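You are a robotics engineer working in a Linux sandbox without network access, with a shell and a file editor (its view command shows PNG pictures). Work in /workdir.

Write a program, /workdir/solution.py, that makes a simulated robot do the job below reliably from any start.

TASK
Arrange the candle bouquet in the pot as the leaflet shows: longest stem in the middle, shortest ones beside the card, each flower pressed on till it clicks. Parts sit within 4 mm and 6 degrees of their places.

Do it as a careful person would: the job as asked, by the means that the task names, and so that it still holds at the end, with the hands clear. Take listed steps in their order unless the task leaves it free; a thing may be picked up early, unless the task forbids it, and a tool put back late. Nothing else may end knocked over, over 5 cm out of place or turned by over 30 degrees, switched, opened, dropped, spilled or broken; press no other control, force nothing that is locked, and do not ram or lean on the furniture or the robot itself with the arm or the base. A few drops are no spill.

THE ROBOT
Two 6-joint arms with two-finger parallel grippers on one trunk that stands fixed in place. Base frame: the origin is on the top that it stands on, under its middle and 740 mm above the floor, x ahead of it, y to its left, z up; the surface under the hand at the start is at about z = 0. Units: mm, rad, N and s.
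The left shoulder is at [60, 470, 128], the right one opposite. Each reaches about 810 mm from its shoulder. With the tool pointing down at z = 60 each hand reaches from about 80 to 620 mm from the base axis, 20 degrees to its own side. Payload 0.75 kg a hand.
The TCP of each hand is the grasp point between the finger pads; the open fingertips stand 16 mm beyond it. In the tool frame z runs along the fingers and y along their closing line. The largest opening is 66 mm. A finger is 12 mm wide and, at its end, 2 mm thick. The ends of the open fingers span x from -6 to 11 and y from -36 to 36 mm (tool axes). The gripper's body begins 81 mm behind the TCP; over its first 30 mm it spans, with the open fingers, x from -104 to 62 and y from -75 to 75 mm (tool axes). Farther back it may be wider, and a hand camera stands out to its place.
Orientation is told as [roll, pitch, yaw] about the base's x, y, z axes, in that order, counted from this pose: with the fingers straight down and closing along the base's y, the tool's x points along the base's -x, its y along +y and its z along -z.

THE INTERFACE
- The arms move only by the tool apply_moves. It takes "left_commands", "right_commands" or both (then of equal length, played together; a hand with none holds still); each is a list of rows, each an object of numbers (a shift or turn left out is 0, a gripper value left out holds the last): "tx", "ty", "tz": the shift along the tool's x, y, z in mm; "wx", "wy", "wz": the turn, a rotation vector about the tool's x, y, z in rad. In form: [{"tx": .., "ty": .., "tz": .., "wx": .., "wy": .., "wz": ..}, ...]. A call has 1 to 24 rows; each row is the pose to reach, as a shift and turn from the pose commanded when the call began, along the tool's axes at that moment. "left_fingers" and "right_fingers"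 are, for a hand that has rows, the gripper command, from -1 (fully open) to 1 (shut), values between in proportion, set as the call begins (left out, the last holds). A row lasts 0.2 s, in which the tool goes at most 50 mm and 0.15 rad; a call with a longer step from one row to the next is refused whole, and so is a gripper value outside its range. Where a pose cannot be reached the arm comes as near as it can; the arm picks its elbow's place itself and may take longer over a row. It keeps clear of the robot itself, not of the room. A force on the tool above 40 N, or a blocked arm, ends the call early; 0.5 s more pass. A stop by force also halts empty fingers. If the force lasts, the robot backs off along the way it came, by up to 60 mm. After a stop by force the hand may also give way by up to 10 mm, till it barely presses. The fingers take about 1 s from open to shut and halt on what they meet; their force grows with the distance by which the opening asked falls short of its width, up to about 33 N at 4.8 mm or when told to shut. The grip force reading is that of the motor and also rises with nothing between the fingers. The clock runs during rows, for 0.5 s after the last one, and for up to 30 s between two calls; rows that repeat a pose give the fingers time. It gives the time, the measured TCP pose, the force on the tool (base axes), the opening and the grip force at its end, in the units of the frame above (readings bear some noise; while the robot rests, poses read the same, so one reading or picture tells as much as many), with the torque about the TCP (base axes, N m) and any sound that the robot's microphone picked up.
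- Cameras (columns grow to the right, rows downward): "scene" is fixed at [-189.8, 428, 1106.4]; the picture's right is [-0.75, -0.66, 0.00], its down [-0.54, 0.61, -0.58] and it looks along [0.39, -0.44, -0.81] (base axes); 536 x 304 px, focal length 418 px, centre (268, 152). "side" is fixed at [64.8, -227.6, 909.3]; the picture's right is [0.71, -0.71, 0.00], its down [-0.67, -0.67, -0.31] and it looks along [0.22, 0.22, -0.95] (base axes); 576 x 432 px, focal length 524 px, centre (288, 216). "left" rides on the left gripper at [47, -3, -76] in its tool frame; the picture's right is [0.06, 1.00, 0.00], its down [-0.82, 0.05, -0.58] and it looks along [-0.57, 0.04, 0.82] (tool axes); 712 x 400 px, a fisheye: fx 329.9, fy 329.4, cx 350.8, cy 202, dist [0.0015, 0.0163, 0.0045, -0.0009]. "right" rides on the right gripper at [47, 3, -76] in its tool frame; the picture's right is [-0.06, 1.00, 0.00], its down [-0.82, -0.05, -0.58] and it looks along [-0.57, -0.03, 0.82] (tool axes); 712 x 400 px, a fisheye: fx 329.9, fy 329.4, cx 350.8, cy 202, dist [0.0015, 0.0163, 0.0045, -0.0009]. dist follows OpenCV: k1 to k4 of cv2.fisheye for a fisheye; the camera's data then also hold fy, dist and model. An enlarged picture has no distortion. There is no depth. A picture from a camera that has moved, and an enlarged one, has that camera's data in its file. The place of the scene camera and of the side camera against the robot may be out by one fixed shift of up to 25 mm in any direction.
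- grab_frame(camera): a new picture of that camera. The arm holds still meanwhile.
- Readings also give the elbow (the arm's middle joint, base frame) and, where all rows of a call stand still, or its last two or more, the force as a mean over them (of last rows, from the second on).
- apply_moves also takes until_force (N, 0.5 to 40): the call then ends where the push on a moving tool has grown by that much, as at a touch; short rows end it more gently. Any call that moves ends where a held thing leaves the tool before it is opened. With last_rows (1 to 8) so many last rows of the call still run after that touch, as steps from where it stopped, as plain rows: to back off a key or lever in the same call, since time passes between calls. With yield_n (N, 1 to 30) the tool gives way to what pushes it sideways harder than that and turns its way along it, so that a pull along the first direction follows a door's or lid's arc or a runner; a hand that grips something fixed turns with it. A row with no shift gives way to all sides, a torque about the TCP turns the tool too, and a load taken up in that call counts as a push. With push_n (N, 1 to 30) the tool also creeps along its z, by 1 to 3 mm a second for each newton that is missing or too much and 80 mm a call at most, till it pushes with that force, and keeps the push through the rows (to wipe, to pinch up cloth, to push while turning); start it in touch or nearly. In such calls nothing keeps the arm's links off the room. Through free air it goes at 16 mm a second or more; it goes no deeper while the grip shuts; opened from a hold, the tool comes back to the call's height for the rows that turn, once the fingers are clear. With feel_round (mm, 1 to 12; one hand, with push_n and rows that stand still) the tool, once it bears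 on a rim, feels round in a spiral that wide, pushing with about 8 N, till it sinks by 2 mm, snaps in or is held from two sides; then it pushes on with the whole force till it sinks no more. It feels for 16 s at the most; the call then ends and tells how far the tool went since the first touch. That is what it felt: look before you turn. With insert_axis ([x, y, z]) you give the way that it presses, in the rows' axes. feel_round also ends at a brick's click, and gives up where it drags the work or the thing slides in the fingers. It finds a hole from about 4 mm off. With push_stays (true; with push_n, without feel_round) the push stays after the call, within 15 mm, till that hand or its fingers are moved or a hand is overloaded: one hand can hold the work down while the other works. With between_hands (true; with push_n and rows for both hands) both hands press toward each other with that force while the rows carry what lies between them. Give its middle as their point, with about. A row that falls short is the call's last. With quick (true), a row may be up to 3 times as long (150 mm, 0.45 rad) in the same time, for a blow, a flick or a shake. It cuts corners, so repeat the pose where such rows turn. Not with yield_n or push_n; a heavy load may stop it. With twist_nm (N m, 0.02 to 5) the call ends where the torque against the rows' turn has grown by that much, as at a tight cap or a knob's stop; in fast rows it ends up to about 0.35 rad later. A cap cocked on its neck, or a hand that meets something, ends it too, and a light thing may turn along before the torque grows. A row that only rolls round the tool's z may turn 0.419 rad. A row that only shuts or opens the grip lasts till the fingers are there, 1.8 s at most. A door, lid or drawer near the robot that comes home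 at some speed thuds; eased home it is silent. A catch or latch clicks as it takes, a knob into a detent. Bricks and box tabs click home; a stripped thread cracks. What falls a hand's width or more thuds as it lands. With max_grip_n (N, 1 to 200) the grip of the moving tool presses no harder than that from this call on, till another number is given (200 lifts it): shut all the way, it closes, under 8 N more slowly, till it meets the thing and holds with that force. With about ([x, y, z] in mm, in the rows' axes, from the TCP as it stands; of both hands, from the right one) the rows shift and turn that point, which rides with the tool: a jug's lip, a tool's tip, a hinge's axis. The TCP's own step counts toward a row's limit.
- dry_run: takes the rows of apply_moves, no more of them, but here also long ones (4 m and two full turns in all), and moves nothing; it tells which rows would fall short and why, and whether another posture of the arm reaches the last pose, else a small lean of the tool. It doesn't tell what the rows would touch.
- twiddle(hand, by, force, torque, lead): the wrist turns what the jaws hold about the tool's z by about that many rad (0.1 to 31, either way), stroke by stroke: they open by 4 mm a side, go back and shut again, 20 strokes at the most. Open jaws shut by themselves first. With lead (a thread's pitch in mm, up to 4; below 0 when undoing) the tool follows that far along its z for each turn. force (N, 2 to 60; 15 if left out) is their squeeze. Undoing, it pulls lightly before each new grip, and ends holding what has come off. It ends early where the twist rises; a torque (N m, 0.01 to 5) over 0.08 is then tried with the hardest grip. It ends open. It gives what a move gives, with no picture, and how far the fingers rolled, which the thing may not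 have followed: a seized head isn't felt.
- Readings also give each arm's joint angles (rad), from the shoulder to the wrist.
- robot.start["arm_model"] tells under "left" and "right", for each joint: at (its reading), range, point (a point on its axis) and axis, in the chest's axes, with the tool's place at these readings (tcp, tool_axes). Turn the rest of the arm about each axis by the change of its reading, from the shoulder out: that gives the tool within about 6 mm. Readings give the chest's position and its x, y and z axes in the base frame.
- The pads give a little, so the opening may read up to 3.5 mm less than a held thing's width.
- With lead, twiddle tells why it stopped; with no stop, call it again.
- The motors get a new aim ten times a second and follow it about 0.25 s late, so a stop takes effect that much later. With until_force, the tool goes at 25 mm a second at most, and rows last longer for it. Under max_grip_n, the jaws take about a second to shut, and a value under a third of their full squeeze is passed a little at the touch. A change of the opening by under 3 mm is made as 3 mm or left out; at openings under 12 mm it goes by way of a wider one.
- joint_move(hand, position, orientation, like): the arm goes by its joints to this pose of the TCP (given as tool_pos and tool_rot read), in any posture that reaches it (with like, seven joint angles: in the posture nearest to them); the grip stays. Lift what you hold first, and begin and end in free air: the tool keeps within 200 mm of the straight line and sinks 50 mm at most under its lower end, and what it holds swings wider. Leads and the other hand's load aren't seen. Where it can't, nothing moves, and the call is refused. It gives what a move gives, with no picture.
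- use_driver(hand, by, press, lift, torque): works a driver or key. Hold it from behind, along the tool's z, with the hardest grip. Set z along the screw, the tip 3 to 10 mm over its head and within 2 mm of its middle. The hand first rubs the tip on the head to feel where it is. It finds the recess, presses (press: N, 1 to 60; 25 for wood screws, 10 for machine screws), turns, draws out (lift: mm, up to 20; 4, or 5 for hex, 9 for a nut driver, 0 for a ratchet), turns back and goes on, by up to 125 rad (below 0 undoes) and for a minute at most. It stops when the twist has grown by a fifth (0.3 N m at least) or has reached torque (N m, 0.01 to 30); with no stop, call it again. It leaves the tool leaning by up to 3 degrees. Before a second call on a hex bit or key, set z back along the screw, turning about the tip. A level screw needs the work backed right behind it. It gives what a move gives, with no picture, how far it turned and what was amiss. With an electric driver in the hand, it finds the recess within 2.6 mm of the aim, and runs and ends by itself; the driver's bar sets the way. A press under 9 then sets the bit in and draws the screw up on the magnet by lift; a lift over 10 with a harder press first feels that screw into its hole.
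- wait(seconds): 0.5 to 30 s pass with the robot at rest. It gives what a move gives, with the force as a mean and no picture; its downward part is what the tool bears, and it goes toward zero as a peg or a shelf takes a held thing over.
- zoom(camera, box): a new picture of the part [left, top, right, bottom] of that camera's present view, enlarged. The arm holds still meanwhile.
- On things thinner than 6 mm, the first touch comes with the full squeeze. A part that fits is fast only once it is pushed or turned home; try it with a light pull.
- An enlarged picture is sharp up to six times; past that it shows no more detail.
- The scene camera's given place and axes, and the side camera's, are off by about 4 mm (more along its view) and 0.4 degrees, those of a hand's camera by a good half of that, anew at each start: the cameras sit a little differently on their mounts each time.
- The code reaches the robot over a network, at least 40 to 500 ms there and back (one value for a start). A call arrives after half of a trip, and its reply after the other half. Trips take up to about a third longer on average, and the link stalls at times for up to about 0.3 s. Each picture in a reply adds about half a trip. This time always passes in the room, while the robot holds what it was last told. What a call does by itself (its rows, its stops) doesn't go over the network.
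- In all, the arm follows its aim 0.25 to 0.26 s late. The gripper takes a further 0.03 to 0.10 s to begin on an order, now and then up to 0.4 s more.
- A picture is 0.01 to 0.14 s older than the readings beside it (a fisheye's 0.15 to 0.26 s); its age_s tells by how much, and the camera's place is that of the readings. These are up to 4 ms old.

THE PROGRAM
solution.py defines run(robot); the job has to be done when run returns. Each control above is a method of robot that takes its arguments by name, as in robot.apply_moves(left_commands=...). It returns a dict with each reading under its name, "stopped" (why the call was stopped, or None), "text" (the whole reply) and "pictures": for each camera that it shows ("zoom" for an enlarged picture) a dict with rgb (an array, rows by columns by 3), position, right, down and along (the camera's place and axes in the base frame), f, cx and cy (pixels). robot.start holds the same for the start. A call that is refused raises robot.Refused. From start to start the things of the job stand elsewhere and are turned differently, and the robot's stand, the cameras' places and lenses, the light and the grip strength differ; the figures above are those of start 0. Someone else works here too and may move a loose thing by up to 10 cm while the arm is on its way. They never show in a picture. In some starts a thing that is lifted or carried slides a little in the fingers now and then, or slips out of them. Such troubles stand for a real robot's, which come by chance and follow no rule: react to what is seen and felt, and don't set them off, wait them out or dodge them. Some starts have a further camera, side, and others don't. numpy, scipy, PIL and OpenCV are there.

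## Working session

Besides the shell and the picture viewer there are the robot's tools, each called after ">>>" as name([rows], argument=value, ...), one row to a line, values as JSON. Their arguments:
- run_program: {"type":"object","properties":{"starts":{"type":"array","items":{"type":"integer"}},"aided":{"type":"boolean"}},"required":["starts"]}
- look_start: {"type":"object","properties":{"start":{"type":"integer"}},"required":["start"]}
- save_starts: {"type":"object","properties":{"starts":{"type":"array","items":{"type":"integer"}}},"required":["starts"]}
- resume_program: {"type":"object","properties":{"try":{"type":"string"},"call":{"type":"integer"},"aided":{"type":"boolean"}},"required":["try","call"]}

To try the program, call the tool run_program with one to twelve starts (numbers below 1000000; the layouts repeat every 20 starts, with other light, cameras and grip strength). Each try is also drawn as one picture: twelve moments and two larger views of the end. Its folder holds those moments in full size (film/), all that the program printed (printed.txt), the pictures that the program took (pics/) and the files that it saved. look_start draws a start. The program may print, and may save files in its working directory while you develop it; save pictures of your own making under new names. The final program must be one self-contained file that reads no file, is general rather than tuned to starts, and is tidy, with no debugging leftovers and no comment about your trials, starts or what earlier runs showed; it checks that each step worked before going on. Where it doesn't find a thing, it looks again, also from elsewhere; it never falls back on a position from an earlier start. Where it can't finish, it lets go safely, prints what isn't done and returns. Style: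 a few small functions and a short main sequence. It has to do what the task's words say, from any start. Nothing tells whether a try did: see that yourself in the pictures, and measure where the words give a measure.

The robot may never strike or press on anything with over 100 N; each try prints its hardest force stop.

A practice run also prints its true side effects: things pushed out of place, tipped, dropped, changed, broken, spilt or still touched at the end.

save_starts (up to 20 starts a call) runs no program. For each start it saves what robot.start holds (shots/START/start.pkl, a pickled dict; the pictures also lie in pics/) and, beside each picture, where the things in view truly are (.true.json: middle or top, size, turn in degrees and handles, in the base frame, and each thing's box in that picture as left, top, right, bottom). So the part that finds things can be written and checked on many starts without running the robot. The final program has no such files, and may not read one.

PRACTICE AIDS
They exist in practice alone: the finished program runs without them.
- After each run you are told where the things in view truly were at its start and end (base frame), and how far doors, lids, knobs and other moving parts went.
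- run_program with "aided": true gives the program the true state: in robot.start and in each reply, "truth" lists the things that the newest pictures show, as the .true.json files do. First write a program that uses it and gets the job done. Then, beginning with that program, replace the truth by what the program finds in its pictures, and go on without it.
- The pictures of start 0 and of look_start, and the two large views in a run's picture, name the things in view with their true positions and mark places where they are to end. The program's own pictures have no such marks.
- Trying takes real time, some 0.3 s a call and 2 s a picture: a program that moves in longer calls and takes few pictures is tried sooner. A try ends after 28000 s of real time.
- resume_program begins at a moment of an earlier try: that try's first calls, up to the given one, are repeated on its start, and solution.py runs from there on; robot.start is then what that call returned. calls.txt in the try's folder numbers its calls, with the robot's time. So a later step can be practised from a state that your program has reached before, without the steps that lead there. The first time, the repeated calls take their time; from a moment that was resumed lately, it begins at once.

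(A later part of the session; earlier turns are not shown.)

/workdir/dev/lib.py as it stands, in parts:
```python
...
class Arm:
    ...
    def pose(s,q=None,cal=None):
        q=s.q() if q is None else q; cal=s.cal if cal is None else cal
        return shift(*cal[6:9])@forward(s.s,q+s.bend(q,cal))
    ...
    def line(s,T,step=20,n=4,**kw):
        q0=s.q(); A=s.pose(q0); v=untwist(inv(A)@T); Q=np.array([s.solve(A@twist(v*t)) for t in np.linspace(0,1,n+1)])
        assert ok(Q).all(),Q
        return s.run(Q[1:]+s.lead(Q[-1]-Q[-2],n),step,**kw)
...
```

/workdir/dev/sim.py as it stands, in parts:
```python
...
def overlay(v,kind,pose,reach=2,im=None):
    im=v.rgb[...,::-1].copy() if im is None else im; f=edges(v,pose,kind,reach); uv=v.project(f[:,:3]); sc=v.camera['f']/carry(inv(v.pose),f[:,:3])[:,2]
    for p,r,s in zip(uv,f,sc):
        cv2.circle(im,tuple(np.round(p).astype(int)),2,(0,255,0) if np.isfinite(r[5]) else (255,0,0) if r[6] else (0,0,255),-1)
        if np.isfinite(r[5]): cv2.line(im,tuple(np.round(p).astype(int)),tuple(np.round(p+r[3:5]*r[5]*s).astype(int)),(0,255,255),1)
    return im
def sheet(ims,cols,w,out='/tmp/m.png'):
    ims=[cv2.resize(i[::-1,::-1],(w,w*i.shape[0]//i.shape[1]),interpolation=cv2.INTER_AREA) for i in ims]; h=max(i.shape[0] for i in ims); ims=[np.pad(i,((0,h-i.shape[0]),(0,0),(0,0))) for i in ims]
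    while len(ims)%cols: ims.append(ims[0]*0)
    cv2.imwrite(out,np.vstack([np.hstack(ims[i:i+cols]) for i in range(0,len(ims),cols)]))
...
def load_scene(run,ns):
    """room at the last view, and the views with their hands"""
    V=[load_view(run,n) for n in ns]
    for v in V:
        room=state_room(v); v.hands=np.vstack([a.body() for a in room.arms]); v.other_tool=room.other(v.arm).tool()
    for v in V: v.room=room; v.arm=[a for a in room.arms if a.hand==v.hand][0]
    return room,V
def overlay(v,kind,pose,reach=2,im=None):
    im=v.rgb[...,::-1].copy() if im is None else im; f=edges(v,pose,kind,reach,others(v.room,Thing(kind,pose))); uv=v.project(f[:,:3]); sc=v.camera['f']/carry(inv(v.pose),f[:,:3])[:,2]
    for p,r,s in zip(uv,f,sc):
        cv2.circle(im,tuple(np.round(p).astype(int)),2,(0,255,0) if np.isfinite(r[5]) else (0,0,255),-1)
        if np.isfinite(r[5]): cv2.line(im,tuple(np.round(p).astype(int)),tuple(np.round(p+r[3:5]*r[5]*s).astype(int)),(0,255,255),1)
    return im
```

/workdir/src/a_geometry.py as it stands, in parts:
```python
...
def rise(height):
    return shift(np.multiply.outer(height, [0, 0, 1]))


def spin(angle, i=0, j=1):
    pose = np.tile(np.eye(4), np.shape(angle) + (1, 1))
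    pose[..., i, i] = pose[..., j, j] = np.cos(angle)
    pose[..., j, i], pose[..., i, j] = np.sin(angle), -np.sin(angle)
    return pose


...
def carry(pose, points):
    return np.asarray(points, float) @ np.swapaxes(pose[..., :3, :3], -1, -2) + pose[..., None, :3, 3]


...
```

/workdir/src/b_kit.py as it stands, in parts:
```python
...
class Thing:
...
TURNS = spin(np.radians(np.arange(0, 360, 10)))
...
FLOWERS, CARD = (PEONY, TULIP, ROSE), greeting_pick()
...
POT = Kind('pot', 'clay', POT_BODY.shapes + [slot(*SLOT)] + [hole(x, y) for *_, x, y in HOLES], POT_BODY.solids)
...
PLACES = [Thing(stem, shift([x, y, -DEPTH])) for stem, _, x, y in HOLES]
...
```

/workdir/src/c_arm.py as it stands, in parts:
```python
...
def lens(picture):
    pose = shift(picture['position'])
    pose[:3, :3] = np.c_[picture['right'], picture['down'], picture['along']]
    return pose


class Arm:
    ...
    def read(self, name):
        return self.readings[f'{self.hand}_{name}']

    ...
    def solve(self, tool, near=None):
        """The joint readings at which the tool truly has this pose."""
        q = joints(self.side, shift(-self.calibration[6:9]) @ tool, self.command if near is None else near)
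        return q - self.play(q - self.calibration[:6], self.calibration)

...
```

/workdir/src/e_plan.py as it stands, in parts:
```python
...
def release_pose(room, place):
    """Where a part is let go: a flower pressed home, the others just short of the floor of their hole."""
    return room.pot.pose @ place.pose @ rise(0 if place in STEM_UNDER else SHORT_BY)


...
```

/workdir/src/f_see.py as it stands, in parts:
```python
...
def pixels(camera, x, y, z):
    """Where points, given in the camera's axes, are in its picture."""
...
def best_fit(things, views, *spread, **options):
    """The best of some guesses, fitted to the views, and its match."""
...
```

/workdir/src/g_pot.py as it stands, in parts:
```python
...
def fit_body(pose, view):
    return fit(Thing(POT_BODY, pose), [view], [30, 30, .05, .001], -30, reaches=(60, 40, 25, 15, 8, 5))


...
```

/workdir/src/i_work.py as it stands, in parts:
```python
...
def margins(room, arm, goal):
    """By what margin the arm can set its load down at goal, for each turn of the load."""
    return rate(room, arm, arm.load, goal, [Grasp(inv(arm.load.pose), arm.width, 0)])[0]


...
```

View /tmp/m.png

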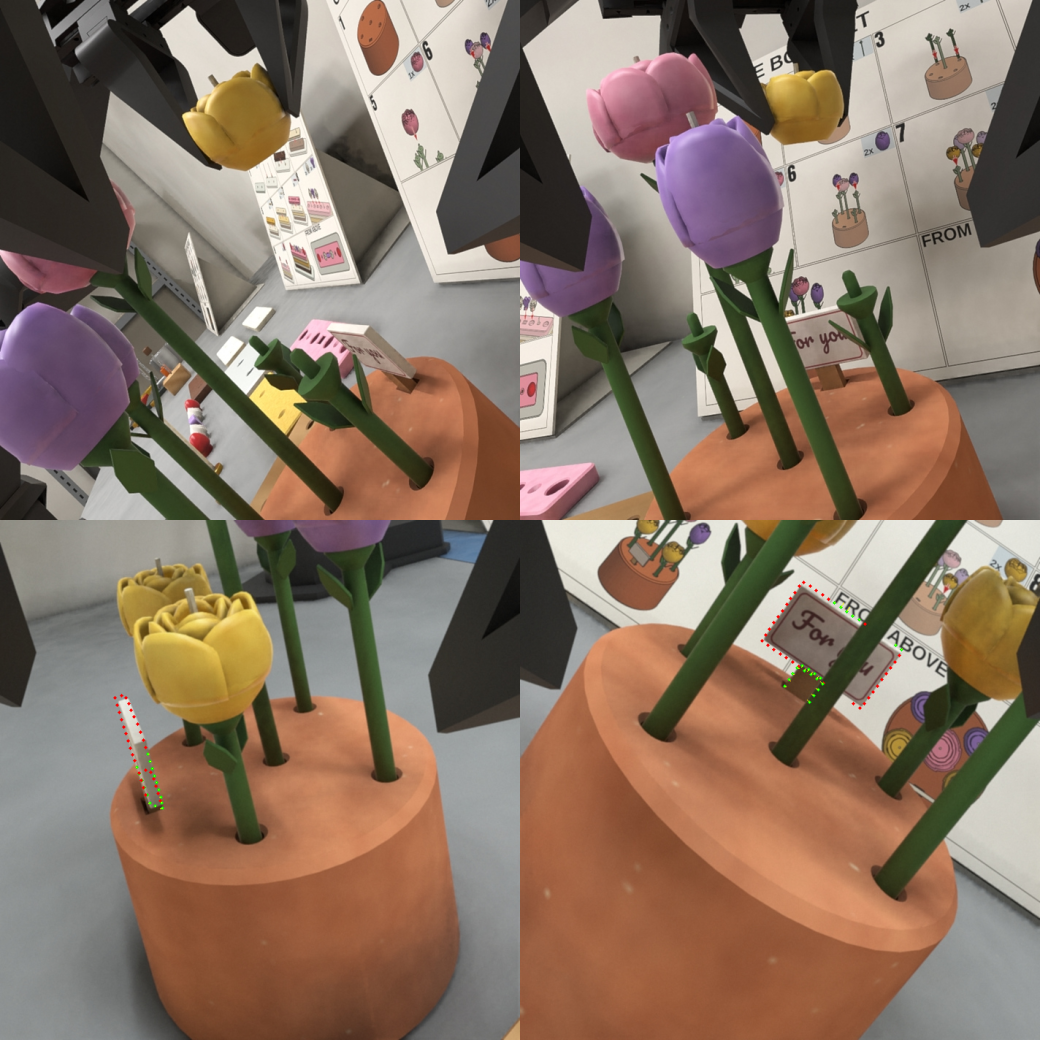

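```bash
cd /workdir && sed -n 1014,1030p runs/020_start11/calls.txt | tr '\n' ';'; cat > /tmp/a.py <<'E'
exec(open('/workdir/dev/sim.py').read())
np.set_printoptions(precision=2)
room,V=load_scene('020_start11',[1024]); L,R=room.arms; L.opening=0
place=PLACES[8]; goal=release_pose(room,place); free=margins(room,L,goal); print(free.round(0))
for k in np.argsort(-free)[:4]:
    tool=goal@inv(L.load.pose@inv(TURNS[k])); q=L.solve(rise(34)@tool,L.solve(tool,np.zeros(6))); print(k,q,L.tool(q)[:3,3],(rise(34)@tool)[:3,3])
print(L.q,L.load.pose)
room2,V=load_scene('020_start11',[1032]); L2=room2.arms[0]; print(L2.load.pose); tool=release_pose(room2,place)@inv(L2.load.pose); q=L2.solve(rise(34)@tool,L2.solve(tool,np.zeros(6))); print(q,L2.q)
E
python3 /tmp/a.py; grep -n "^ *10[23][0-9] " runs/020_start11/log.txt | cut -c1-200 | grep -v "fit\|best"
```

```text
1014 1601.4 s apply_moves;1015 1604.3 s apply_moves;1016 1605.5 s wait;1017 1605.8 s grab_frame;1018 1607.3 s joint_move;1019 1609.4 s joint_move;1020 1612.2 s joint_move;1021 1614.4 s joint_move;1022 1617.2 s joint_move;1023 1618.5 s wait;1024 1618.7 s zoom;1025 1621.4 s joint_move;1026 1622.8 s joint_move;1027 1624.0 s wait;1028 1624.2 s zoom;1029 1627.1 s apply_moves;1030 1629.4 s joint_move;[-14.  -7.  -1.  -1.   3.   7.   8.   8.   8.   8.   7.  -1.  -8. -15. -20. -21.  -7. -21. -19. -16. -18. -18. -23. -27. -34. -34. -34. -34. -34. -34.  -3. -10. -18. -21. -21. -21.]
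9 [0.63 0.2  1.57 0.6  1.33 1.56] [338.21 134.56 172.91] [338.21 134.56 172.91]
8 [0.63 0.26 1.49 0.59 1.44 1.43] [339.07 134.11 172.91] [339.07 134.11 172.91]
7 [0.64 0.32 1.39 0.57 1.55 1.3 ] [339.84 133.53 172.91] [339.84 133.53 172.91]
6 [0.65 0.39 1.3  0.54 1.66 1.17] [340.49 132.81 172.91] [340.49 132.81 172.91]
[ 1.3   0.86  0.84 -0.34  1.8  -0.88] [[ 0.43  0.75  0.5  -4.74]
 [ 0.86 -0.5   0.   -0.63]
 [ 0.25  0.43 -0.86 19.12]
 [ 0.    0.    0.    1.  ]]
[[-0.75  0.43  0.5  -4.74]
 [ 0.5   0.86  0.   -0.63]
 [-0.43  0.25 -0.86 19.12]
 [ 0.    0.    0.    1.  ]]
[0.63 0.2  1.57 0.6  1.33 1.56] [0.69 0.86 0.37 0.57 2.07 1.87]
288:1024   1606s   took gap 36.4 [0.0, -2.9, -3.8]
292:1036   1624s     corr 2.9
293:1037   1627s   # apply_moves stopped in row 7 (left hand): the arm was blocked; the commanded pose is now the measured one None
294:1037   1627s TROUBLE stopped in row 7 (left hand): the arm was blocked; the commanded pose is now the measured one ['deliver', 'line_up', 'settle', 'glide', 'call']
295:1037   1627s SURVEY
```

```bash
cd /workdir && cat > solution.py <<'E'
def run(robot):
    print(robot.start['text'][:1500])
E
```

```text
(no output)
```

>>> resume_program(try="020_start11", call=1020)

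```text
start 11: the program ran to its end; ended at 1610 s after 0 calls; force stops 0; side effects: fb bloom3 is still touched; picture: runs/021_start11/film.png
truly, at the start (base frame, mm): terracotta pot middle [307.0, 71.0, 38.0], turned 75.0 degrees; long flower stem middle [334.0, 286.0, 86.0], turned -74.0 degrees; medium flower stem middle [351.0, 230.0, 67.0], turned -74.0 degrees; medium flower stem middle [277.0, 267.0, 67.0], turned -74.0 degrees; short flower stem middle [293.0, 213.0, 48.0], turned -74.0 degrees; short flower stem middle [220.0, 251.0, 48.0], turned -74.0 degrees; greeting pick middle [235.0, 197.0, 38.0], turned -74.0 degrees; pink peony candle middle [412.0, -53.0, 20.0], turned 66.0 degrees; purple tulip candle middle [320.0, -68.0, 23.0], turned -95.0 degrees; purple tulip candle middle [238.0, -161.0, 17.0], turned -65.0 degrees; yellow rose candle middle [205.0, -59.0, 19.0], turned 79.0 degrees; yellow rose candle middle [124.0, -105.0, 19.0], turned 95.0 degrees; yellow wax layer middle [320.0, 440.0, 8.0], turned -90.0 degrees; brass-footed wick middle [230.0, 425.0, 45.0], turned -90.0 degrees; pink wax layer middle [405.0, 440.0, 7.0], turned -90.0 degrees; stem block middle [285.0, 240.0, 14.0], turned -74.0 degrees
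truly, at the end (base frame, mm): terracotta pot middle [318.0, 87.0, 38.0], turned 91.0 degrees; long flower stem middle [315.0, 85.0, 125.0], turned -32.0 degrees; medium flower stem middle [286.0, 52.0, 106.0], turned 101.0 degrees; medium flower stem middle [286.0, 121.0, 106.0], turned 18.0 degrees; short flower stem middle [337.0, 125.0, 87.0], turned -129.0 degrees; short flower stem middle [339.0, 49.0, 87.0], turned -39.0 degrees; greeting pick middle [363.0, 87.0, 77.0], turned -89.0 degrees; pink peony candle middle [318.0, 82.0, 215.0], turned 89.0 degrees; purple tulip candle middle [286.0, 122.0, 180.0], turned -126.0 degrees; purple tulip candle middle [286.0, 52.0, 180.0], turned -151.0 degrees; yellow rose candle middle [415.0, 118.0, 281.0], turned 170.0 degrees; yellow rose candle middle [124.0, -105.0, 19.0], turned 95.0 degrees; leaflet middle [585.0, 83.0, 133.0], turned -90.0 degrees; stem block middle [282.0, 233.0, 14.0], turned -71.0 degrees; pink wax layer middle [405.0, 440.0, 7.0], turned -90.0 degrees; yellow wax layer middle [320.0, 440.0, 8.0], turned -90.0 degrees
time_s: 1610.1
left_tool_pos: [418.3, 119.2, 286.1]
left_tool_rot: [0.25, -0.145, -0.489]
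left_force: [-1.8, 1.8, 0.3]
left_ft_torque: [0.0, -0.12, 0.01]
left_finger_gap: 36.4
left_gripper_force: 32.0
left_joint angles: [0.887, 0.845, 0.0, 0.019, -0.36, 2.213, 0.19]
left_elbow: [227.1, 264.9, 282.8]
right_tool_pos: [318.0, -375.8, 345.2]
right_tool_rot: [-0.141, -0.052, 1.55]
right_force: [0.0, 0.1, -0.7]
right_ft_torque: [0.0, 0.0, 0.01]
right_finger_gap: 65.8
right_gripper_force: 0.1
right_joint angles: [0.353, -0.307, 0.0, 1.499, -0.003, 1.799, -1.197]
right_elbow: [28.2, -482.0, 432.1]
chest position: [0.1, 0.0, 128.1]
chest axes: [[1.0, 0.0, 0.0], [0.0, 1.0, 0.0], [0.0, 0.0, 1.0]]
```

```bash
cd /workdir; ./lg 020_start4 | tail -32
```

```text
779 PLAN tulip[232.0 13.4 16.5 y-22 t88.7](230 17 17 y158 t90) left merit 6.5 tilt 60 z 18 w 33 6 
841 # apply_moves None snap
857 CHECK 6 1.4 [ 0.9 0.4 -1. ] true 1.1 t0
873 PLAN tulip[304.4 -121.5 16.0 y81 t90.4](302 -117 17 y-98 t90) left merit 6.6 tilt 60 z 18 w 33 7 
931 # apply_moves None snap
947 CHECK 7 3.5 [ 0.4 -3.2 -1.2] true 3.3 t1
959 PLAN rose[43.0 -104.0 16.8 y-3 t0.0](40 -100 19 y99 t0) right merit 7.3 tilt 30 z 20 w 38 8 
1025 # apply_moves None snap
1037 CHECK 8 1.6 [ 1.4 -0.3 0.8] true 1.9 t1
1049 PLAN rose[226.7 -140.7 18.6 y6 t0.0](224 -137 19 y164 t0) right merit 7.7 tilt 30 z 24 w 38 9 
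1106 # apply_moves None snap
1119 CHECK 9 0.6 [-0.5 0.2 0.3] true 0.9 t0
1125 TROUBLE the greeting pick is not where it was ['attempt', 'arrange', 'work', 'inspect', 'refit']
1177 PLAN greet[216.6 154.8 37.3 y94 t2.3](214 158 38 y-85 t0) left merit -0.3 tilt 90 z 56 w 42 10 RELAY [142.8 -5.3 4. ]
1228 PLAN greet[153.1 -35.5 1.1 y-71 t89.5](150 -32 2 y-163 t90) right merit -14.9 tilt 90 z 56 w 42 10 
1228 TROUBLE the greeting pick cannot be brought to its place ['attempt', 'arrange', 'work']
1267 MISSING ['greeting pick']
1307 MISSING ['greeting pick']
1307 TROUBLE no greeting pick is to be seen ['attempt', 'arrange', 'work']
1345 MISSING ['greeting pick']
1384 MISSING ['greeting pick']
1384 TROUBLE no greeting pick is to be seen ['attempt', 'arrange', 'work']
1424 MISSING ['greeting pick']
1462 MISSING ['greeting pick']
1462 TROUBLE no greeting pick is to be seen ['attempt', 'arrange', 'work']
1500 MISSING ['greeting pick']
1541 MISSING ['greeting pick']
1541 TROUBLE no greeting pick is to be seen ['attempt', 'arrange', 'work']
1579 MISSING ['greeting pick']
1618 MISSING ['greeting pick']
1618 TROUBLE no greeting pick is to be seen ['attempt', 'arrange', 'work']
1618 END 10
```

```bash
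cd /workdir && cat > /tmp/a.py <<'E'
exec(open('/workdir/dev/sim.py').read())
ims=[]
for n in (0,11,15,4):
    c=pickle.load(open(f'shots/{n}/start.pkl','rb'))['pictures']['scene']; im=cv2.resize(c['rgb'][...,::-1],None,fx=1.2,fy=1.2); T=inv(lens(c))
    def P(p): return tuple((1.2*pixels(c,*carry(T,[p]).T)[0]).round().astype(int))
    for y in (-600,-700,-800): cv2.line(im,P([0,y,0]),P([900,y,0]),(0,0,255),1)
    for x in (700,800,900): cv2.line(im,P([x,-800,0]),P([x,300,0]),(255,0,0),1)
    ims.append(im[::-1,::-1])
sheet(ims,2,643)
E
python3 /tmp/a.py; ./lg 020_start4 1119 1228 | grep -v "best\|seize\|find_placed"; ./lg 020_start18 | tail -22 | head -9
```

```text
1119 check [1114, 1119] rose[356.5 2.8 138.8 y-2 t0.0](355 7 139 y116 t0) m0.68 d [-0.5 0.2 0.3 -0. -0. 0. ]
1119 CHECK 9 0.6 [-0.5 0.2 0.3] true 0.9 t0
1125 refit [1123] greet[218.6 154.5 38.6 y97 t4.9](214 158 38 y-85 t0) m0.21 d [ 0.4 1.6 0.3 1.4 -1.4 3.7]
1125 TROUBLE the greeting pick is not where it was ['attempt', 'arrange', 'work', 'inspect', 'refit']
1125 SURVEY
1166 pot pot[396.4 21.4 75.0 y-2 t0.0](393 26 38 y-2 t0) [1129, 1132, 1135, 1138, 1141, 1144, 1148, 1151, 1154, 1157, 1161, 1165]
1166 parts block[274.7 189.3 12.4 y-175 t1.7] greet[215.7 155.5 38.2 y98 t5.1](214 158 38 y-85 t0) MISSING []
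1166 surveyed pot[396.4 21.4 75.0 y-2 t0.0](393 26 38 y-2 t0) far 469 left 306 10 cpu 98
1171 refit [1169] greet[216.8 154.5 38.1 y95 t2.7](214 158 38 y-85 t0) m0.33 d [-1.3 -2.3 0. -2.4 0.3 -3.1]
1177 refit [1169, 1175] greet[216.6 154.8 37.3 y94 t2.3](214 158 38 y-85 t0) m0.49 d [-1. -2.5 -0.8 -2.8 0.3 -3.4]
1177 PLAN greet[216.6 154.8 37.3 y94 t2.3](214 158 38 y-85 t0) left merit -0.3 tilt 90 z 56 w 42 10 RELAY [142.8 -5.3 4. ]
1184 settle [-0.1 -2.1 0.5] [-1.8, -5.5, -6.7]
1189 settle [-0.2 -0.9 0.2] [-1.9, -3.6, -6.2]
1196 took gap 40.9 [-1.4, -5.8, -5.0]
1212 lower [ 0.6 -0.4 -0.5] [0.6, -3.2, 3.1] gap 40.9
1212 let go left [0.6, -3.2, 3.1] 40.9
1222 refit [1220] greet[147.8 -35.3 -7.5 y-71 t82.9](150 -32 2 y-163 t90) m0.72 d [ -5.2 -14.8 -2.3 -7.1 1.7 -1.9]
1228 refit [1220, 1226] greet[153.1 -35.5 1.1 y-71 t89.5](150 -32 2 y-163 t90) m0.50 d [-0.1 -2.5 -0.7 -0.5 1.6 -4.5]
1228 PLAN greet[153.1 -35.5 1.1 y-71 t89.5](150 -32 2 y-163 t90) right merit -14.9 tilt 90 z 56 w 42 10 
1228 TROUBLE the greeting pick cannot be brought to its place ['run', 'run', 'attempt', 'arrange', 'work']
1228 SURVEY
958 PLAN greet[355.4 136.1 37.1 y90 t2.6](349 135 38 y-90 t0) left merit -1.0 tilt 75 z 59 w 42 10 RELAY [276.4 109.8 4. ]
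1009 PLAN greet[249.9 107.3 1.8 y-170 t88.5](246 107 2 y102 t90) left merit -15.4 tilt 90 z 56 w 42 10 RELAY [238.1 -28.9 4. ]
1009 TROUBLE the greeting pick cannot be brought to its place ['attempt', 'arrange', 'work']
1050 MISSING ['greeting pick']
1090 MISSING ['greeting pick']
1090 TROUBLE no greeting pick is to be seen ['attempt', 'arrange', 'work']
1129 MISSING ['greeting pick']
1169 MISSING ['greeting pick']
1169 TROUBLE no greeting pick is to be seen ['attempt', 'arrange', 'work']
```

View /tmp/m.png

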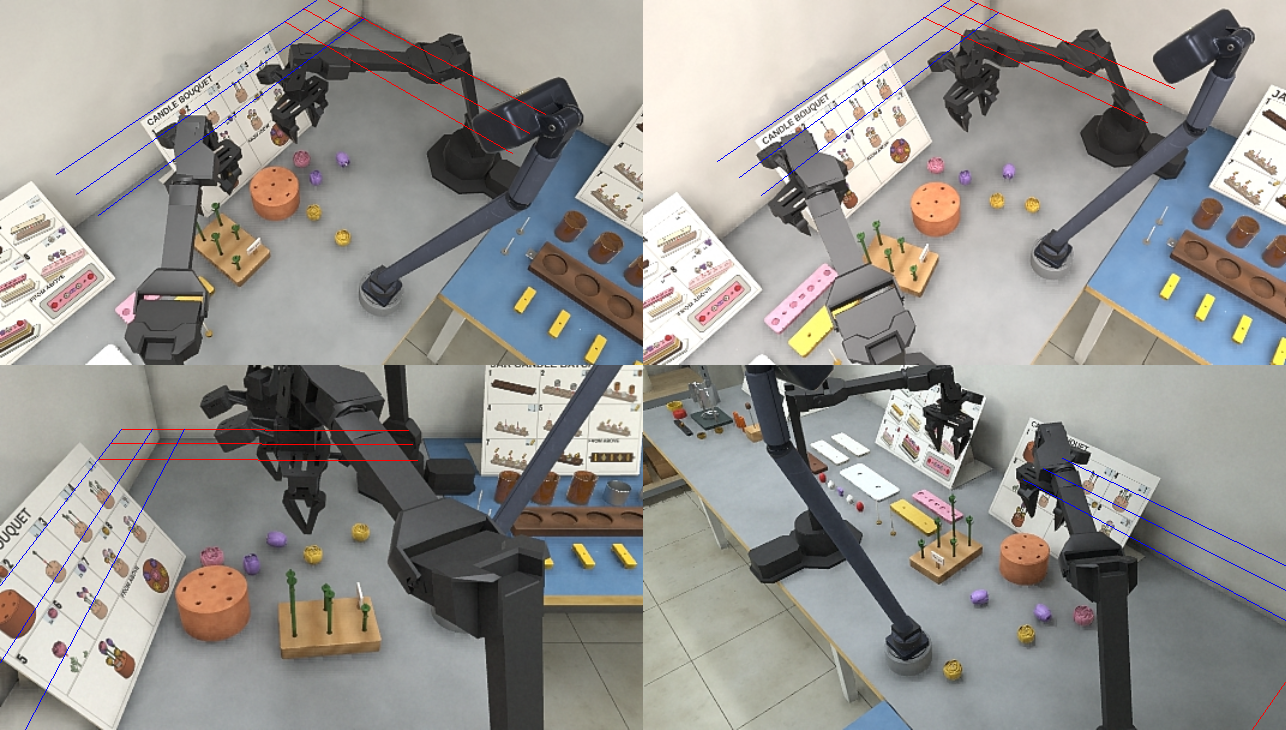

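```bash
cd /workdir && ./lg 020_start4 | head -22; ./lg 020_start4 0 70 | cut -c1-120
```

```text
65 TROUBLE the left camera does not make out the pot ['attempt', 'arrange', 'survey', 'calibrate']
177 PLAN long [332.7 221.8 83.5 y101 t2.0](329 227 86 y-85 t2) left merit 7.6 tilt 45 z 81 w 7 0 
239 CHECK 0 1.8 [-0.9 -0.1 -1.6] true 1.0 t0
251 PLAN mediu[337.3 163.6 64.8 y-16 t1.3](334 169 67 y-84 t0) left merit 8.4 tilt 45 z 69 w 7 1 
312 CHECK 1 1.3 [-0.3 0.5 -1.1] true 0.2 t0
325 PLAN mediu[274.1 215.0 63.9 y-101 t1.6](269 219 67 y-85 t0) left merit 7.4 tilt 45 z 51 w 7 2 
368 TROUBLE the medium stem does not go into its hole ['attempt', 'arrange', 'work', 'deliver', 'set_in']
381 TROUBLE no free way for the right arm ['arrange', 'survey', 'sweep', 'turn_to', 'travel']
438 TROUBLE the medium stem does not go into its hole ['attempt', 'arrange', 'work', 'deliver', 'set_in']
450 TROUBLE no free way for the right arm ['arrange', 'survey', 'sweep', 'turn_to', 'travel']
512 CHECK 2 1.6 [-0.3 -0.6 -1.5] true 0.2 t0
512 PLAN greet[219.5 154.9 38.4 y93 t6.2](215 157 38 y-85 t0) left merit -1.0 tilt 75 z 59 w 42 10 RELAY [222.6 -90.2 4. ]
524 PLAN short[278.4 159.6 46.4 y2 t1.5](274 163 48 y-85 t0) right merit 4.8 tilt 65 z 51 w 7 3 
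601 CHECK 3 0.4 [-0. 0. -0.4] true 0.8 t0
601 PLAN greet[219.5 154.9 38.4 y93 t6.2](214 157 38 y-85 t0) left merit -1.0 tilt 75 z 59 w 42 10 RELAY [106. -35.9 4. ]
613 PLAN short[213.4 209.3 46.4 y0 t0.1](209 212 48 y-85 t0) left merit 6.5 tilt 55 z 42 w 7 4 
673 CHECK 4 0.6 [-0.3 -0.4 -0.4] true 0.5 t0
684 PLAN peony[366.2 -193.6 20.0 y2 t0.0](363 -189 20 y-78 t0) right merit 7.9 tilt 30 z 26 w 47 5 
748 # apply_moves None snap
762 CHECK 5 1.5 [-0.3 -0.2 -1.4] true 1.4 t0
779 PLAN tulip[232.0 13.4 16.5 y-22 t88.7](230 17 17 y158 t90) left merit 6.5 tilt 60 z 18 w 33 6 
841 # apply_moves None snap
0 SURVEY
41 pot pot[393.1 29.3 75.0 y-4 t0.0](393 26 38 y-2 t0) [5, 8, 11, 14, 17, 20, 24, 27, 30, 33, 36, 40]
44 calibrate [44] pot[401.6 35.2 72.0 y-3 t3.5](393 26 38 y-2 t0) m0.42 d [-0.2 -0.8 -1.3 0.5 -0.3 7.4]
47 calibrate [47] pot[400.4 35.5 69.3 y-3 t4.1](393 26 38 y-2 t0) m0.42 d [-0.3 -1.2 -1. 1.1 -0.3 7.5]
50 calibrate [50] pot[401.3 34.4 72.0 y-3 t3.5](393 26 38 y-2 t0) m0.47 d [-0.3 -0.6 -0.9 0.6 -0.2 7.7]
53 calibrate [53] pot[400.5 35.8 70.2 y-4 t3.8](393 26 38 y-2 t0) m0.48 d [-0.2 -0.8 -1.2 0.5 -0.1 6.8]
56 calibrate [56] pot[401.8 35.0 72.9 y-4 t4.3](393 26 38 y-2 t0) m0.41 d [ 0.2 -0.4 -0.9 0.7 0.1 6.5]
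59 calibrate [59] pot[401.8 34.0 74.9 y-3 t3.9](393 26 38 y-2 t0) m0.49 d [-0.1 -0. -0.5 0.1 -0.9 7.4]
62 calibrate [62] pot[401.8 32.4 78.8 y-4 t4.0](393 26 38 y-2 t0) m0.46 d [-0.3 -0.1 0.1 0.4 -0.6 7.1]
65 calibrate [65] pot[401.3 33.9 72.9 y-4 t4.0](393 26 38 y-2 t0) m0.44 d [ 0.4 -1.1 -1.3 1. 0.3 7.1]
65 TROUBLE the left camera does not make out the pot ['run', 'attempt', 'arrange', 'survey', 'calibrate']
65 SURVEY
```

```bash
cd /workdir && ./lg 020_start4 66 160 | cut -c1-120 | grep calib; ./lg 020_start4 340 368 | cut -c1-140; ./lg 020_start4 420 438 | cut -c1-140; cat > /tmp/a.py <<'E'
exec(open('/workdir/dev/sim.py').read())
ims=[]
for n in (44,56):
    room,V=load_scene('020_start4',[n]); v=V[0]; pose,m=fit_body(room.pot.pose,v)
    pot,m=best_fit([Thing(POT,pose@spin(a)) for a in (-.12,0,.12)],[v],[9,9,.1,.1],reaches=(6,4,3,2,1.5)); print(m,v.white); ims.append(overlay(v,POT,pot.pose))
room,V=load_scene('020_start4',[1123]); ims.append(overlay(V[0],CARD,room.loose[-1].pose if room.loose[-1].kind is CARD else room.loose[0].pose))
room,V=load_scene('020_start4',[1220]); ims.append(V[0].rgb[...,::-1])
sheet(ims,2,560)
E
python3 /tmp/a.py
```

```text
107 calibrate [107] pot[402.5 32.4 77.9 y-4 t3.6](393 26 38 y-2 t0) m0.52 d [ 0.1 -0.1 -0.6 0.3 -0.1 6.3]
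110 calibrate [110] pot[401.9 34.3 73.8 y-4 t3.5](393 26 38 y-2 t0) m0.48 d [ 0.2 -0.3 -0.7 0.4 0.3 6.3]
113 calibrate [113] pot[401.4 32.8 75.3 y-3 t3.4](393 26 38 y-2 t0) m0.44 d [ 0.4 -0.5 -0.6 0.5 0.3 6.7]
116 calibrate [116] pot[401.2 33.1 76.1 y-4 t3.5](393 26 38 y-2 t0) m0.51 d [ 0.1 -0.3 -0.3 0.5 -0.1 6.5]
119 calibrate [119] pot[402.0 30.6 79.8 y-3 t4.1](393 26 38 y-2 t0) m0.46 d [ 0.4 -0.3 -0.7 1. -0.1 6.8]
122 calibrate [122] pot[401.9 33.2 74.9 y-4 t4.2](393 26 38 y-2 t0) m0.62 d [-0.1 -0.2 -0. 0.8 -0.6 6.5]
125 calibrate [125] pot[382.7 9.8 70.2 y-4 t1.2](393 26 38 y-2 t0) m0.94 d [ 0.1 0. -0. -0.1 0.1 7.3]
128 calibrate [128] pot[397.3 16.6 76.4 y-2 t0.8](393 26 38 y-2 t0) m0.97 d [ 0.2 -0.3 -0.1 0.3 0.1 8.3]
132 calibrate [132] pot[380.2 17.4 78.1 y-1 t3.5](393 26 38 y-2 t0) m0.79 d [ 0. 0.1 -0.1 -0.2 0.5 8.4]
135 calibrate [135] pot[396.0 29.2 73.3 y-1 t1.0](393 26 38 y-2 t0) m0.98 d [ 0. 0. 0. -0. 0.1 7.4]
138 calibrate [138] pot[398.1 20.5 74.9 y-2 t0.2](393 26 38 y-2 t0) m0.98 d [ 0. 0.1 0. -0. 0.1 6.7]
141 calibrate [141] pot[395.1 19.0 74.9 y-2 t0.0](393 26 38 y-2 t0) m0.98 d [ 0.1 0.2 -0.1 -0.2 0.1 6.8]
145 calibrate [145] pot[395.5 20.3 74.9 y-1 t0.2](393 26 38 y-2 t0) m0.94 d [ 0.1 0.1 -0. -0.2 0.2 7.2]
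149 calibrate [149] pot[394.9 19.9 75.5 y-2 t1.0](393 26 38 y-2 t0) m0.91 d [-0. 0.1 0.1 -0.1 -0. 6.7]
152 calibrate [152] pot[396.5 20.5 74.2 y0 t0.1](393 26 38 y-2 t0) m0.74 d [ 0.1 -0.1 -0. 0.1 0. 9.1]
157 calibrate [157] pot[397.4 19.1 74.6 y-2 t0.1](393 26 38 y-2 t0) m0.94 d [-0.1 -0. 0. 0.1 -0. 6.9]
340 settle [ 0.6 -0.2 -0.3] [7.8, -5.6, -2.5]
347 took gap 5.8 [0.6, -0.5, -5.2]
355 measure [352, 355] mediu[363.8 54.7 166.1 y-2 t0.7](362 59 167 y104 t1) m0.68 d [ 2.4 0.8 1.4 0.8 -0.8 0. ]
355 measure [352, 355] mediu[363.8 54.6 166.2 y-2 t0.8](362 59 167 y104 t1) m0.68 d [ 2.5 0.8 1.5 0.9 -0.8 0.2]
355 corr 3.3
356 settle [ 0.1 0.9 -0.7] [0.3, -1.4, 3.2]
362 measure [359, 362] mediu[361.4 56.8 141.2 y-2 t1.1](359 60 142 y104 t1) m0.57 d [-1. 1.7 0.5 0.7 0.6 -0. ]
362 measure [359, 362] mediu[361.4 56.8 141.1 y-2 t1.3](359 60 142 y104 t1) m0.58 d [-1.1 2. 0.5 1. 0.7 -0. ]
362 corr 2.0
364 settle [-0.1 -0.1 -1.1] [0.5, -1.0, 2.8]
368 lower [ 1.6 -0.1 20.3] [-3.6, 2.5, 13.5] gap 5.8
368 TROUBLE the medium stem does not go into its hole ['attempt', 'arrange', 'work', 'deliver', 'set_in']
425 measure [422, 425] mediu[362.4 55.8 140.8 y-2 t1.2](361 59 142 y90 t1) m0.58 d [-1.7 2.1 0.1 0.5 0.8 0. ]
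425 measure [422, 425] mediu[362.4 55.8 140.8 y-2 t1.5](361 59 142 y90 t1) m0.61 d [-1.8 2.5 0. 0.9 0.9 -0. ]
425 corr 2.5
426 settle [ 1.4 -0.1 -0.1] [1.2, -1.5, 1.7]
432 measure [429, 432] mediu[363.9 53.7 141.2 y-2 t0.5](361 58 142 y90 t1) m0.64 d [ 1.2 -1. -0.1 0.2 -0.4 0. ]
432 measure [429, 432] mediu[363.9 53.8 141.2 y-2 t0.4](361 58 142 y90 t1) m0.62 d [ 1.2 -0.9 -0.1 0.2 -0.4 0.2]
432 corr 1.1
434 settle [0.3 0.3 1.2] [-0.3, -0.6, 3.3]
438 lower [ 2.1 -0.4 19.2] [-3.7, 1.7, 12.6] gap 5.5
438 TROUBLE the medium stem does not go into its hole ['attempt', 'arrange', 'work', 'deliver', 'set_in']
0.3980937200968546 [0.1 0.  5.2]
0.42200884715338693 [0.1 0.  5.2]
```

View /tmp/m.png

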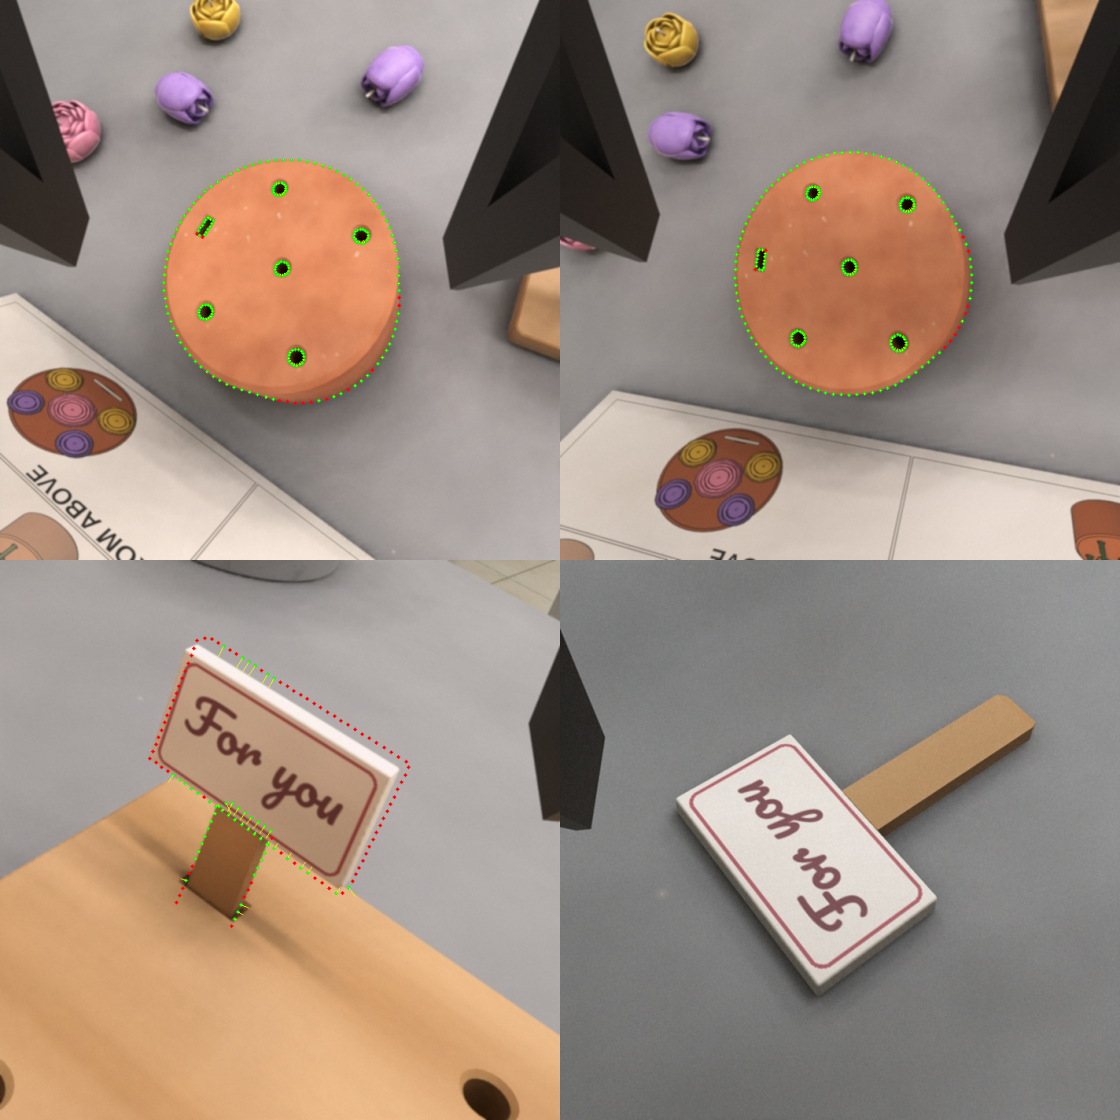

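```bash
cd /workdir && for r in 017_start0 017_start3 017_start10 020_start4 020_start18 020_start11 020_start15; do echo $r; grep -B1 -A1 " lower " runs/$r/log.txt | python3 -c "
import sys,re
L=sys.stdin.read().split('\n'); out=[]
for a,b in zip(L,L[1:]):
    if ' settle ' in a and ' lower ' in b:
        f=lambda s:[float(x) for x in re.findall(r'-?\d+\.\d*',s.split('s ',1)[1])]
        x,y=f(a),f(b); out.append('(%.1f %.1f f%.0f>%.1f %.1f %.0f f%.0f)'%(x[0],x[1],x[5],y[0],y[1],y[2],y[5]))
print(' '.join(out))"; done; ./lg 020_start18 | grep -v "PLAN\|#" | head -14 | tr '\n' ';'; ./lg 020_start15 | grep -v "PLAN\|# app" | tr '\n' ';'
```

```text
017_start0
(0.2 -0.2 f0>0.0 0.3 -1 f1) (-0.0 -0.2 f2>-0.3 -0.3 0 f4) (-0.1 0.2 f3>0.1 0.8 0 f2) (-1.6 -0.6 f3>-0.5 0.1 0 f3) (0.1 -0.7 f3>-0.2 0.2 -2 f3) (-0.1 -0.1 f5>-0.3 0.5 1 f6) (-0.0 0.1 f3>-0.8 0.2 0 f1) (-0.4 0.2 f4>0.4 -0.1 0 f-1) (-0.0 -0.4 f2>0.5 -0.4 7 f14) (-0.2 -0.1 f2>0.2 0.1 1 f5) (-0.5 -0.2 f4>0.4 0.6 0 f3) (0.1 0.4 f3>0.5 0.4 -1 f3)
017_start3
(0.2 -0.3 f4>-0.2 0.4 -0 f3) (-0.0 -0.2 f1>0.2 0.1 1 f5) (0.1 0.3 f3>-1.1 -0.9 -0 f4) (-0.4 -0.3 f4>0.1 -0.1 -1 f3) (0.4 0.2 f4>-0.5 -0.3 1 f3) (-0.3 0.0 f4>-0.1 -0.5 1 f4) (0.3 0.4 f6>1.4 0.4 -0 f4) (0.2 -0.2 f2>0.5 0.2 -1 f3) (-0.0 -0.2 f1>-0.3 -0.1 0 f2) (-0.1 -0.0 f3>-0.5 1.6 8 f15) (-0.4 0.2 f3>-0.8 1.0 -0 f4) (-0.4 0.5 f3>-0.1 -0.1 -2 f3)
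017_start10
(-0.5 0.1 f2>-0.6 0.2 0 f3) (0.4 -0.5 f4>-0.0 -0.2 0 f1) (-0.3 0.6 f3>-0.2 -0.6 0 f4) (-0.1 0.6 f2>0.4 0.0 1 f5) (0.2 -0.6 f3>-0.2 -0.2 -0 f2) (0.2 0.2 f4>0.5 1.2 1 f2) (0.5 -0.2 f2>0.0 -0.3 -0 f5) (-0.4 -0.4 f1>-0.2 -0.0 -0 f4) (0.2 0.1 f3>0.4 -0.4 1 f3) (0.0 0.1 f1>-0.2 1.2 0 f5) (-0.3 -0.2 f1>-0.1 -0.2 0 f4)
020_start4
(0.6 0.2 f3>0.7 0.3 0 f4) (0.0 -0.0 f3>-0.1 0.5 0 f1) (-0.1 -0.1 f3>1.6 -0.1 20 f14) (0.3 0.3 f3>2.1 -0.4 19 f13) (-0.2 -0.1 f3>0.4 0.5 0 f4) (-0.5 0.1 f3>0.5 -0.5 -0 f2) (-0.0 0.1 f3>0.1 0.5 -1 f3) (-0.3 0.8 f6>-0.0 0.3 0 f4) (-0.3 0.6 f3>-0.6 0.2 0 f1) (0.4 -0.3 f3>-0.2 -0.5 1 f3) (1.0 -0.2 f3>-0.4 -0.2 1 f-2) (-0.3 0.1 f2>0.2 -0.3 -1 f4)
020_start18
(0.7 0.1 f3>-0.2 -0.1 1 f1) (-0.5 0.3 f3>0.5 0.3 -0 f3) (0.2 -0.2 f3>0.1 0.0 -0 f2) (0.2 0.2 f2>-0.0 0.1 -1 f3) (0.1 -0.1 f3>-0.2 0.3 -0 f3) (0.4 -0.4 f5>-0.4 0.5 0 f5) (-0.3 0.2 f1>0.4 -0.4 -1 f0) (0.9 -0.0 f2>0.3 -0.2 0 f3) (0.3 -0.1 f2>-0.2 -0.5 -0 f1) (0.2 -0.6 f-1>-0.4 0.9 0 f4)
020_start11
(0.2 0.6 f3>-0.2 0.5 0 f4) (-0.2 0.6 f4>-0.2 0.0 -3 f4) (-0.2 -0.1 f3>-0.3 0.2 0 f4) (-0.5 0.3 f2>0.0 -0.6 -0 f3) (-0.2 0.5 f3>0.1 0.1 0 f2) (0.4 -0.6 f4>-0.3 0.4 -1 f3) (0.5 -0.0 f3>0.3 -0.7 0 f7) (0.8 0.7 f3>-0.3 0.1 1 f3) (-0.6 -0.0 f2>0.2 0.2 0 f4) (-0.3 0.6 f4>0.5 -0.9 -0 f4) (0.1 -0.8 f3>-0.0 -0.4 0 f1)
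020_start15
(-0.1 0.3 f4>0.2 0.2 0 f4) (0.2 -0.2 f4>0.2 0.2 1 f4) (0.4 1.4 f3>1.1 1.1 1 f2) (-0.3 -0.9 f1>0.1 0.1 -4 f2) (-0.0 -0.7 f3>0.3 -0.2 1 f3) (0.7 0.2 f3>-0.1 0.1 -1 f3) (-0.2 -0.4 f5>1.6 -0.4 0 f5) (-1.1 0.5 f4>0.6 -1.1 1 f3) (-0.3 -0.1 f2>-0.5 -0.4 -0 f3) (-0.5 -0.3 f2>-0.7 0.5 0 f2) (-0.3 -0.4 f1>0.2 0.3 1 f1)
163 CHECK 0 1.8 [ 0.2 0.7 -1.7] true 0.1 t0;232 CHECK 2 1.5 [ 0.5 -0.2 -1.4] true 0.2 t0;303 CHECK 1 0.9 [-0.8 -0.2 -0.4] true 0.8 t0;425 CHECK 3 0.6 [-0.2 0.2 -0.5] true 0.7 t0;500 CHECK 4 0.7 [-0.6 -0.2 -0.4] true 0.5 t0;590 CHECK 5 1.1 [ 0.3 0.6 -1. ] true 1.4 t0;690 CHECK 6 1.4 [-0.4 -0.4 -1.3] true 0.5 t0;779 CHECK 7 1.2 [-0.3 -0.2 -1.2] true 1.3 t0;864 CHECK 8 0.9 [-0.6 0.1 0.7] true 0.9 t0;947 CHECK 9 1.0 [-0.9 0. 0.3] true 1.5 t0;1009 TROUBLE the greeting pick cannot be brought to its place ['attempt', 'arrange', 'work'];1050 MISSING ['greeting pick'];1090 MISSING ['greeting pick'];1090 TROUBLE no greeting pick is to be seen ['attempt', 'arrange', 'work'];161 CHECK 0 2.6 [ 2.1 -0.8 -1.2] true 2.5 t2;235 CHECK 2 1.4 [-0.4 -0.1 -1.3] true 0.5 t0;308 CHECK 1 1.4 [-0.4 -0.3 -1.3] true 1.4 t0;387 CHECK 10 0.8 [ 0. -0.8 -0.2] true 0.9 t0;468 CHECK 4 0.3 [ 0. -0.1 -0.2] true 0.9 t0;545 CHECK 3 0.6 [ 0.5 0.2 -0.2] true 0.8 t0;642 CHECK 5 4.9 [ 3.9 -2.8 -1. ] true 5.3 t2;729 CHECK 6 1.6 [-0.2 1. -1.2] true 0.5 t0;819 CHECK 7 1.3 [-0.1 -0.2 -1.2] true 0.7 t0;913 CHECK 8 1.4 [-1. 0.7 0.6] true 1.6 t1;1020 CHECK 9 0.7 [-0.6 -0.1 0.3] true 1.7 t1;1027 CHECK 5 5.9 [ 4.7 -3.4 -1.1] true 5.3 t2;1034 CHECK 6 1.6 [-0.8 0.4 -1.3] true 1.2 t0;1041 CHECK 7 1.6 [-1.1 -0. -1.1] true 0.7 t0;1049 CHECK 8 0.8 [ 0.7 -0. -0.5] true 0.6 t0;1057 CHECK 9 0.6 [-0.6 0. 0.3] true 1.7 t1;1066 CHECK 10 1.2 [ 0.5 -1. 0.1] true 0.9 t0;1066 # STRAIGHTEN 5;1090 CHECK 5 6.7 [ 4.3 -5. -1.1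] true 7.0 t2;1103 CHECK 5 4.6 [ 3.3 -2.6 1.8] true 3.1 t1;1115 CHECK 5 3.8 [ 0.6 -2.5 2.8] true 7.7 t3;1126 CHECK 5 5.5 [-3.5 -1.3 4. ] true 9.8 t4;1142 CHECK 5 5.8 [-2.5 -5.1 -0.9] true 5.9 t2;1150 CHECK 6 1.4 [-0.6 -0.2 -1.2] true 0.5 t0;1158 CHECK 7 1.7 [-1.2 -0.4 -1.1] true 0.7 t0;1166 CHECK 8 1.0 [ 0.8 -0.2 -0.6] true 0.9 t0;1174 CHECK 9 0.1 [ 0.1 -0. 0. ] true 1.0 t0;1182 CHECK 10 1.7 [ 0.2 -1.7 -0.2] true 0.7 t0;1182 # STRAIGHTEN 5;1205 CHECK 5 6.8 [-2.6 -6.2 -1.2] true 7.0 t2;1218 CHECK 5 4.2 [-1.5 -3.9 0.3] true 1.9 t1;1231 CHECK 5 2.2 [-1.2 -1.3 1.3] true 4.8 t2;1241 CHECK 5 3.2 [-1. 0.1 3. ] true 6.7 t2;1254 CHECK 5 5.1 [-2.9 4.1 -1. ] true 5.0 t2;1263 CHECK 6 1.7 [-0.4 0.7 -1.4] true 0.5 t0;1271 CHECK 7 1.9 [-1.6 -0.1 -0.9] true 0.9 t0;1280 CHECK 8 0.6 [0. 0.4 0.5] true 0.9 t0;1288 CHECK 9 0.5 [ 0.5 -0. -0.1] true 1.0 t0;1297 CHECK 10 0.9 [ 0.4 -0.8 0.1] true 0.7 t0;1297 # STRAIGHTEN 5;1322 CHECK 5 3.3 [-2.8 1.5 -0.7] true 2.6 t1;1334 CHECK 5 1.8 [-1.7 -0.2 -0.1] true 3.1 t1;1347 CHECK 5 2.2 [-0.1 -0.1 2.2] true 4.0 t1;1360 CHECK 5 2.4 [-0.8 2. -1. ] true 2.7 t1;1367 CHECK 6 1.3 [-0.8 -0.2 -1. ] true 1.2 t0;1377 CHECK 7 1.7 [-0.9 -0.6 -1.2] true 0.7 t0;1384 CHECK 8 0.8 [-0.2 0.7 0.3] true 0.6 t0;1393 CHECK 9 0.3 [ 0.2 -0.1 0.3] true 0.7 t0;1401 CHECK 10 1.2 [ 0.3 -0.7 0.9] true 0.9 t0;1403 END 11;
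```

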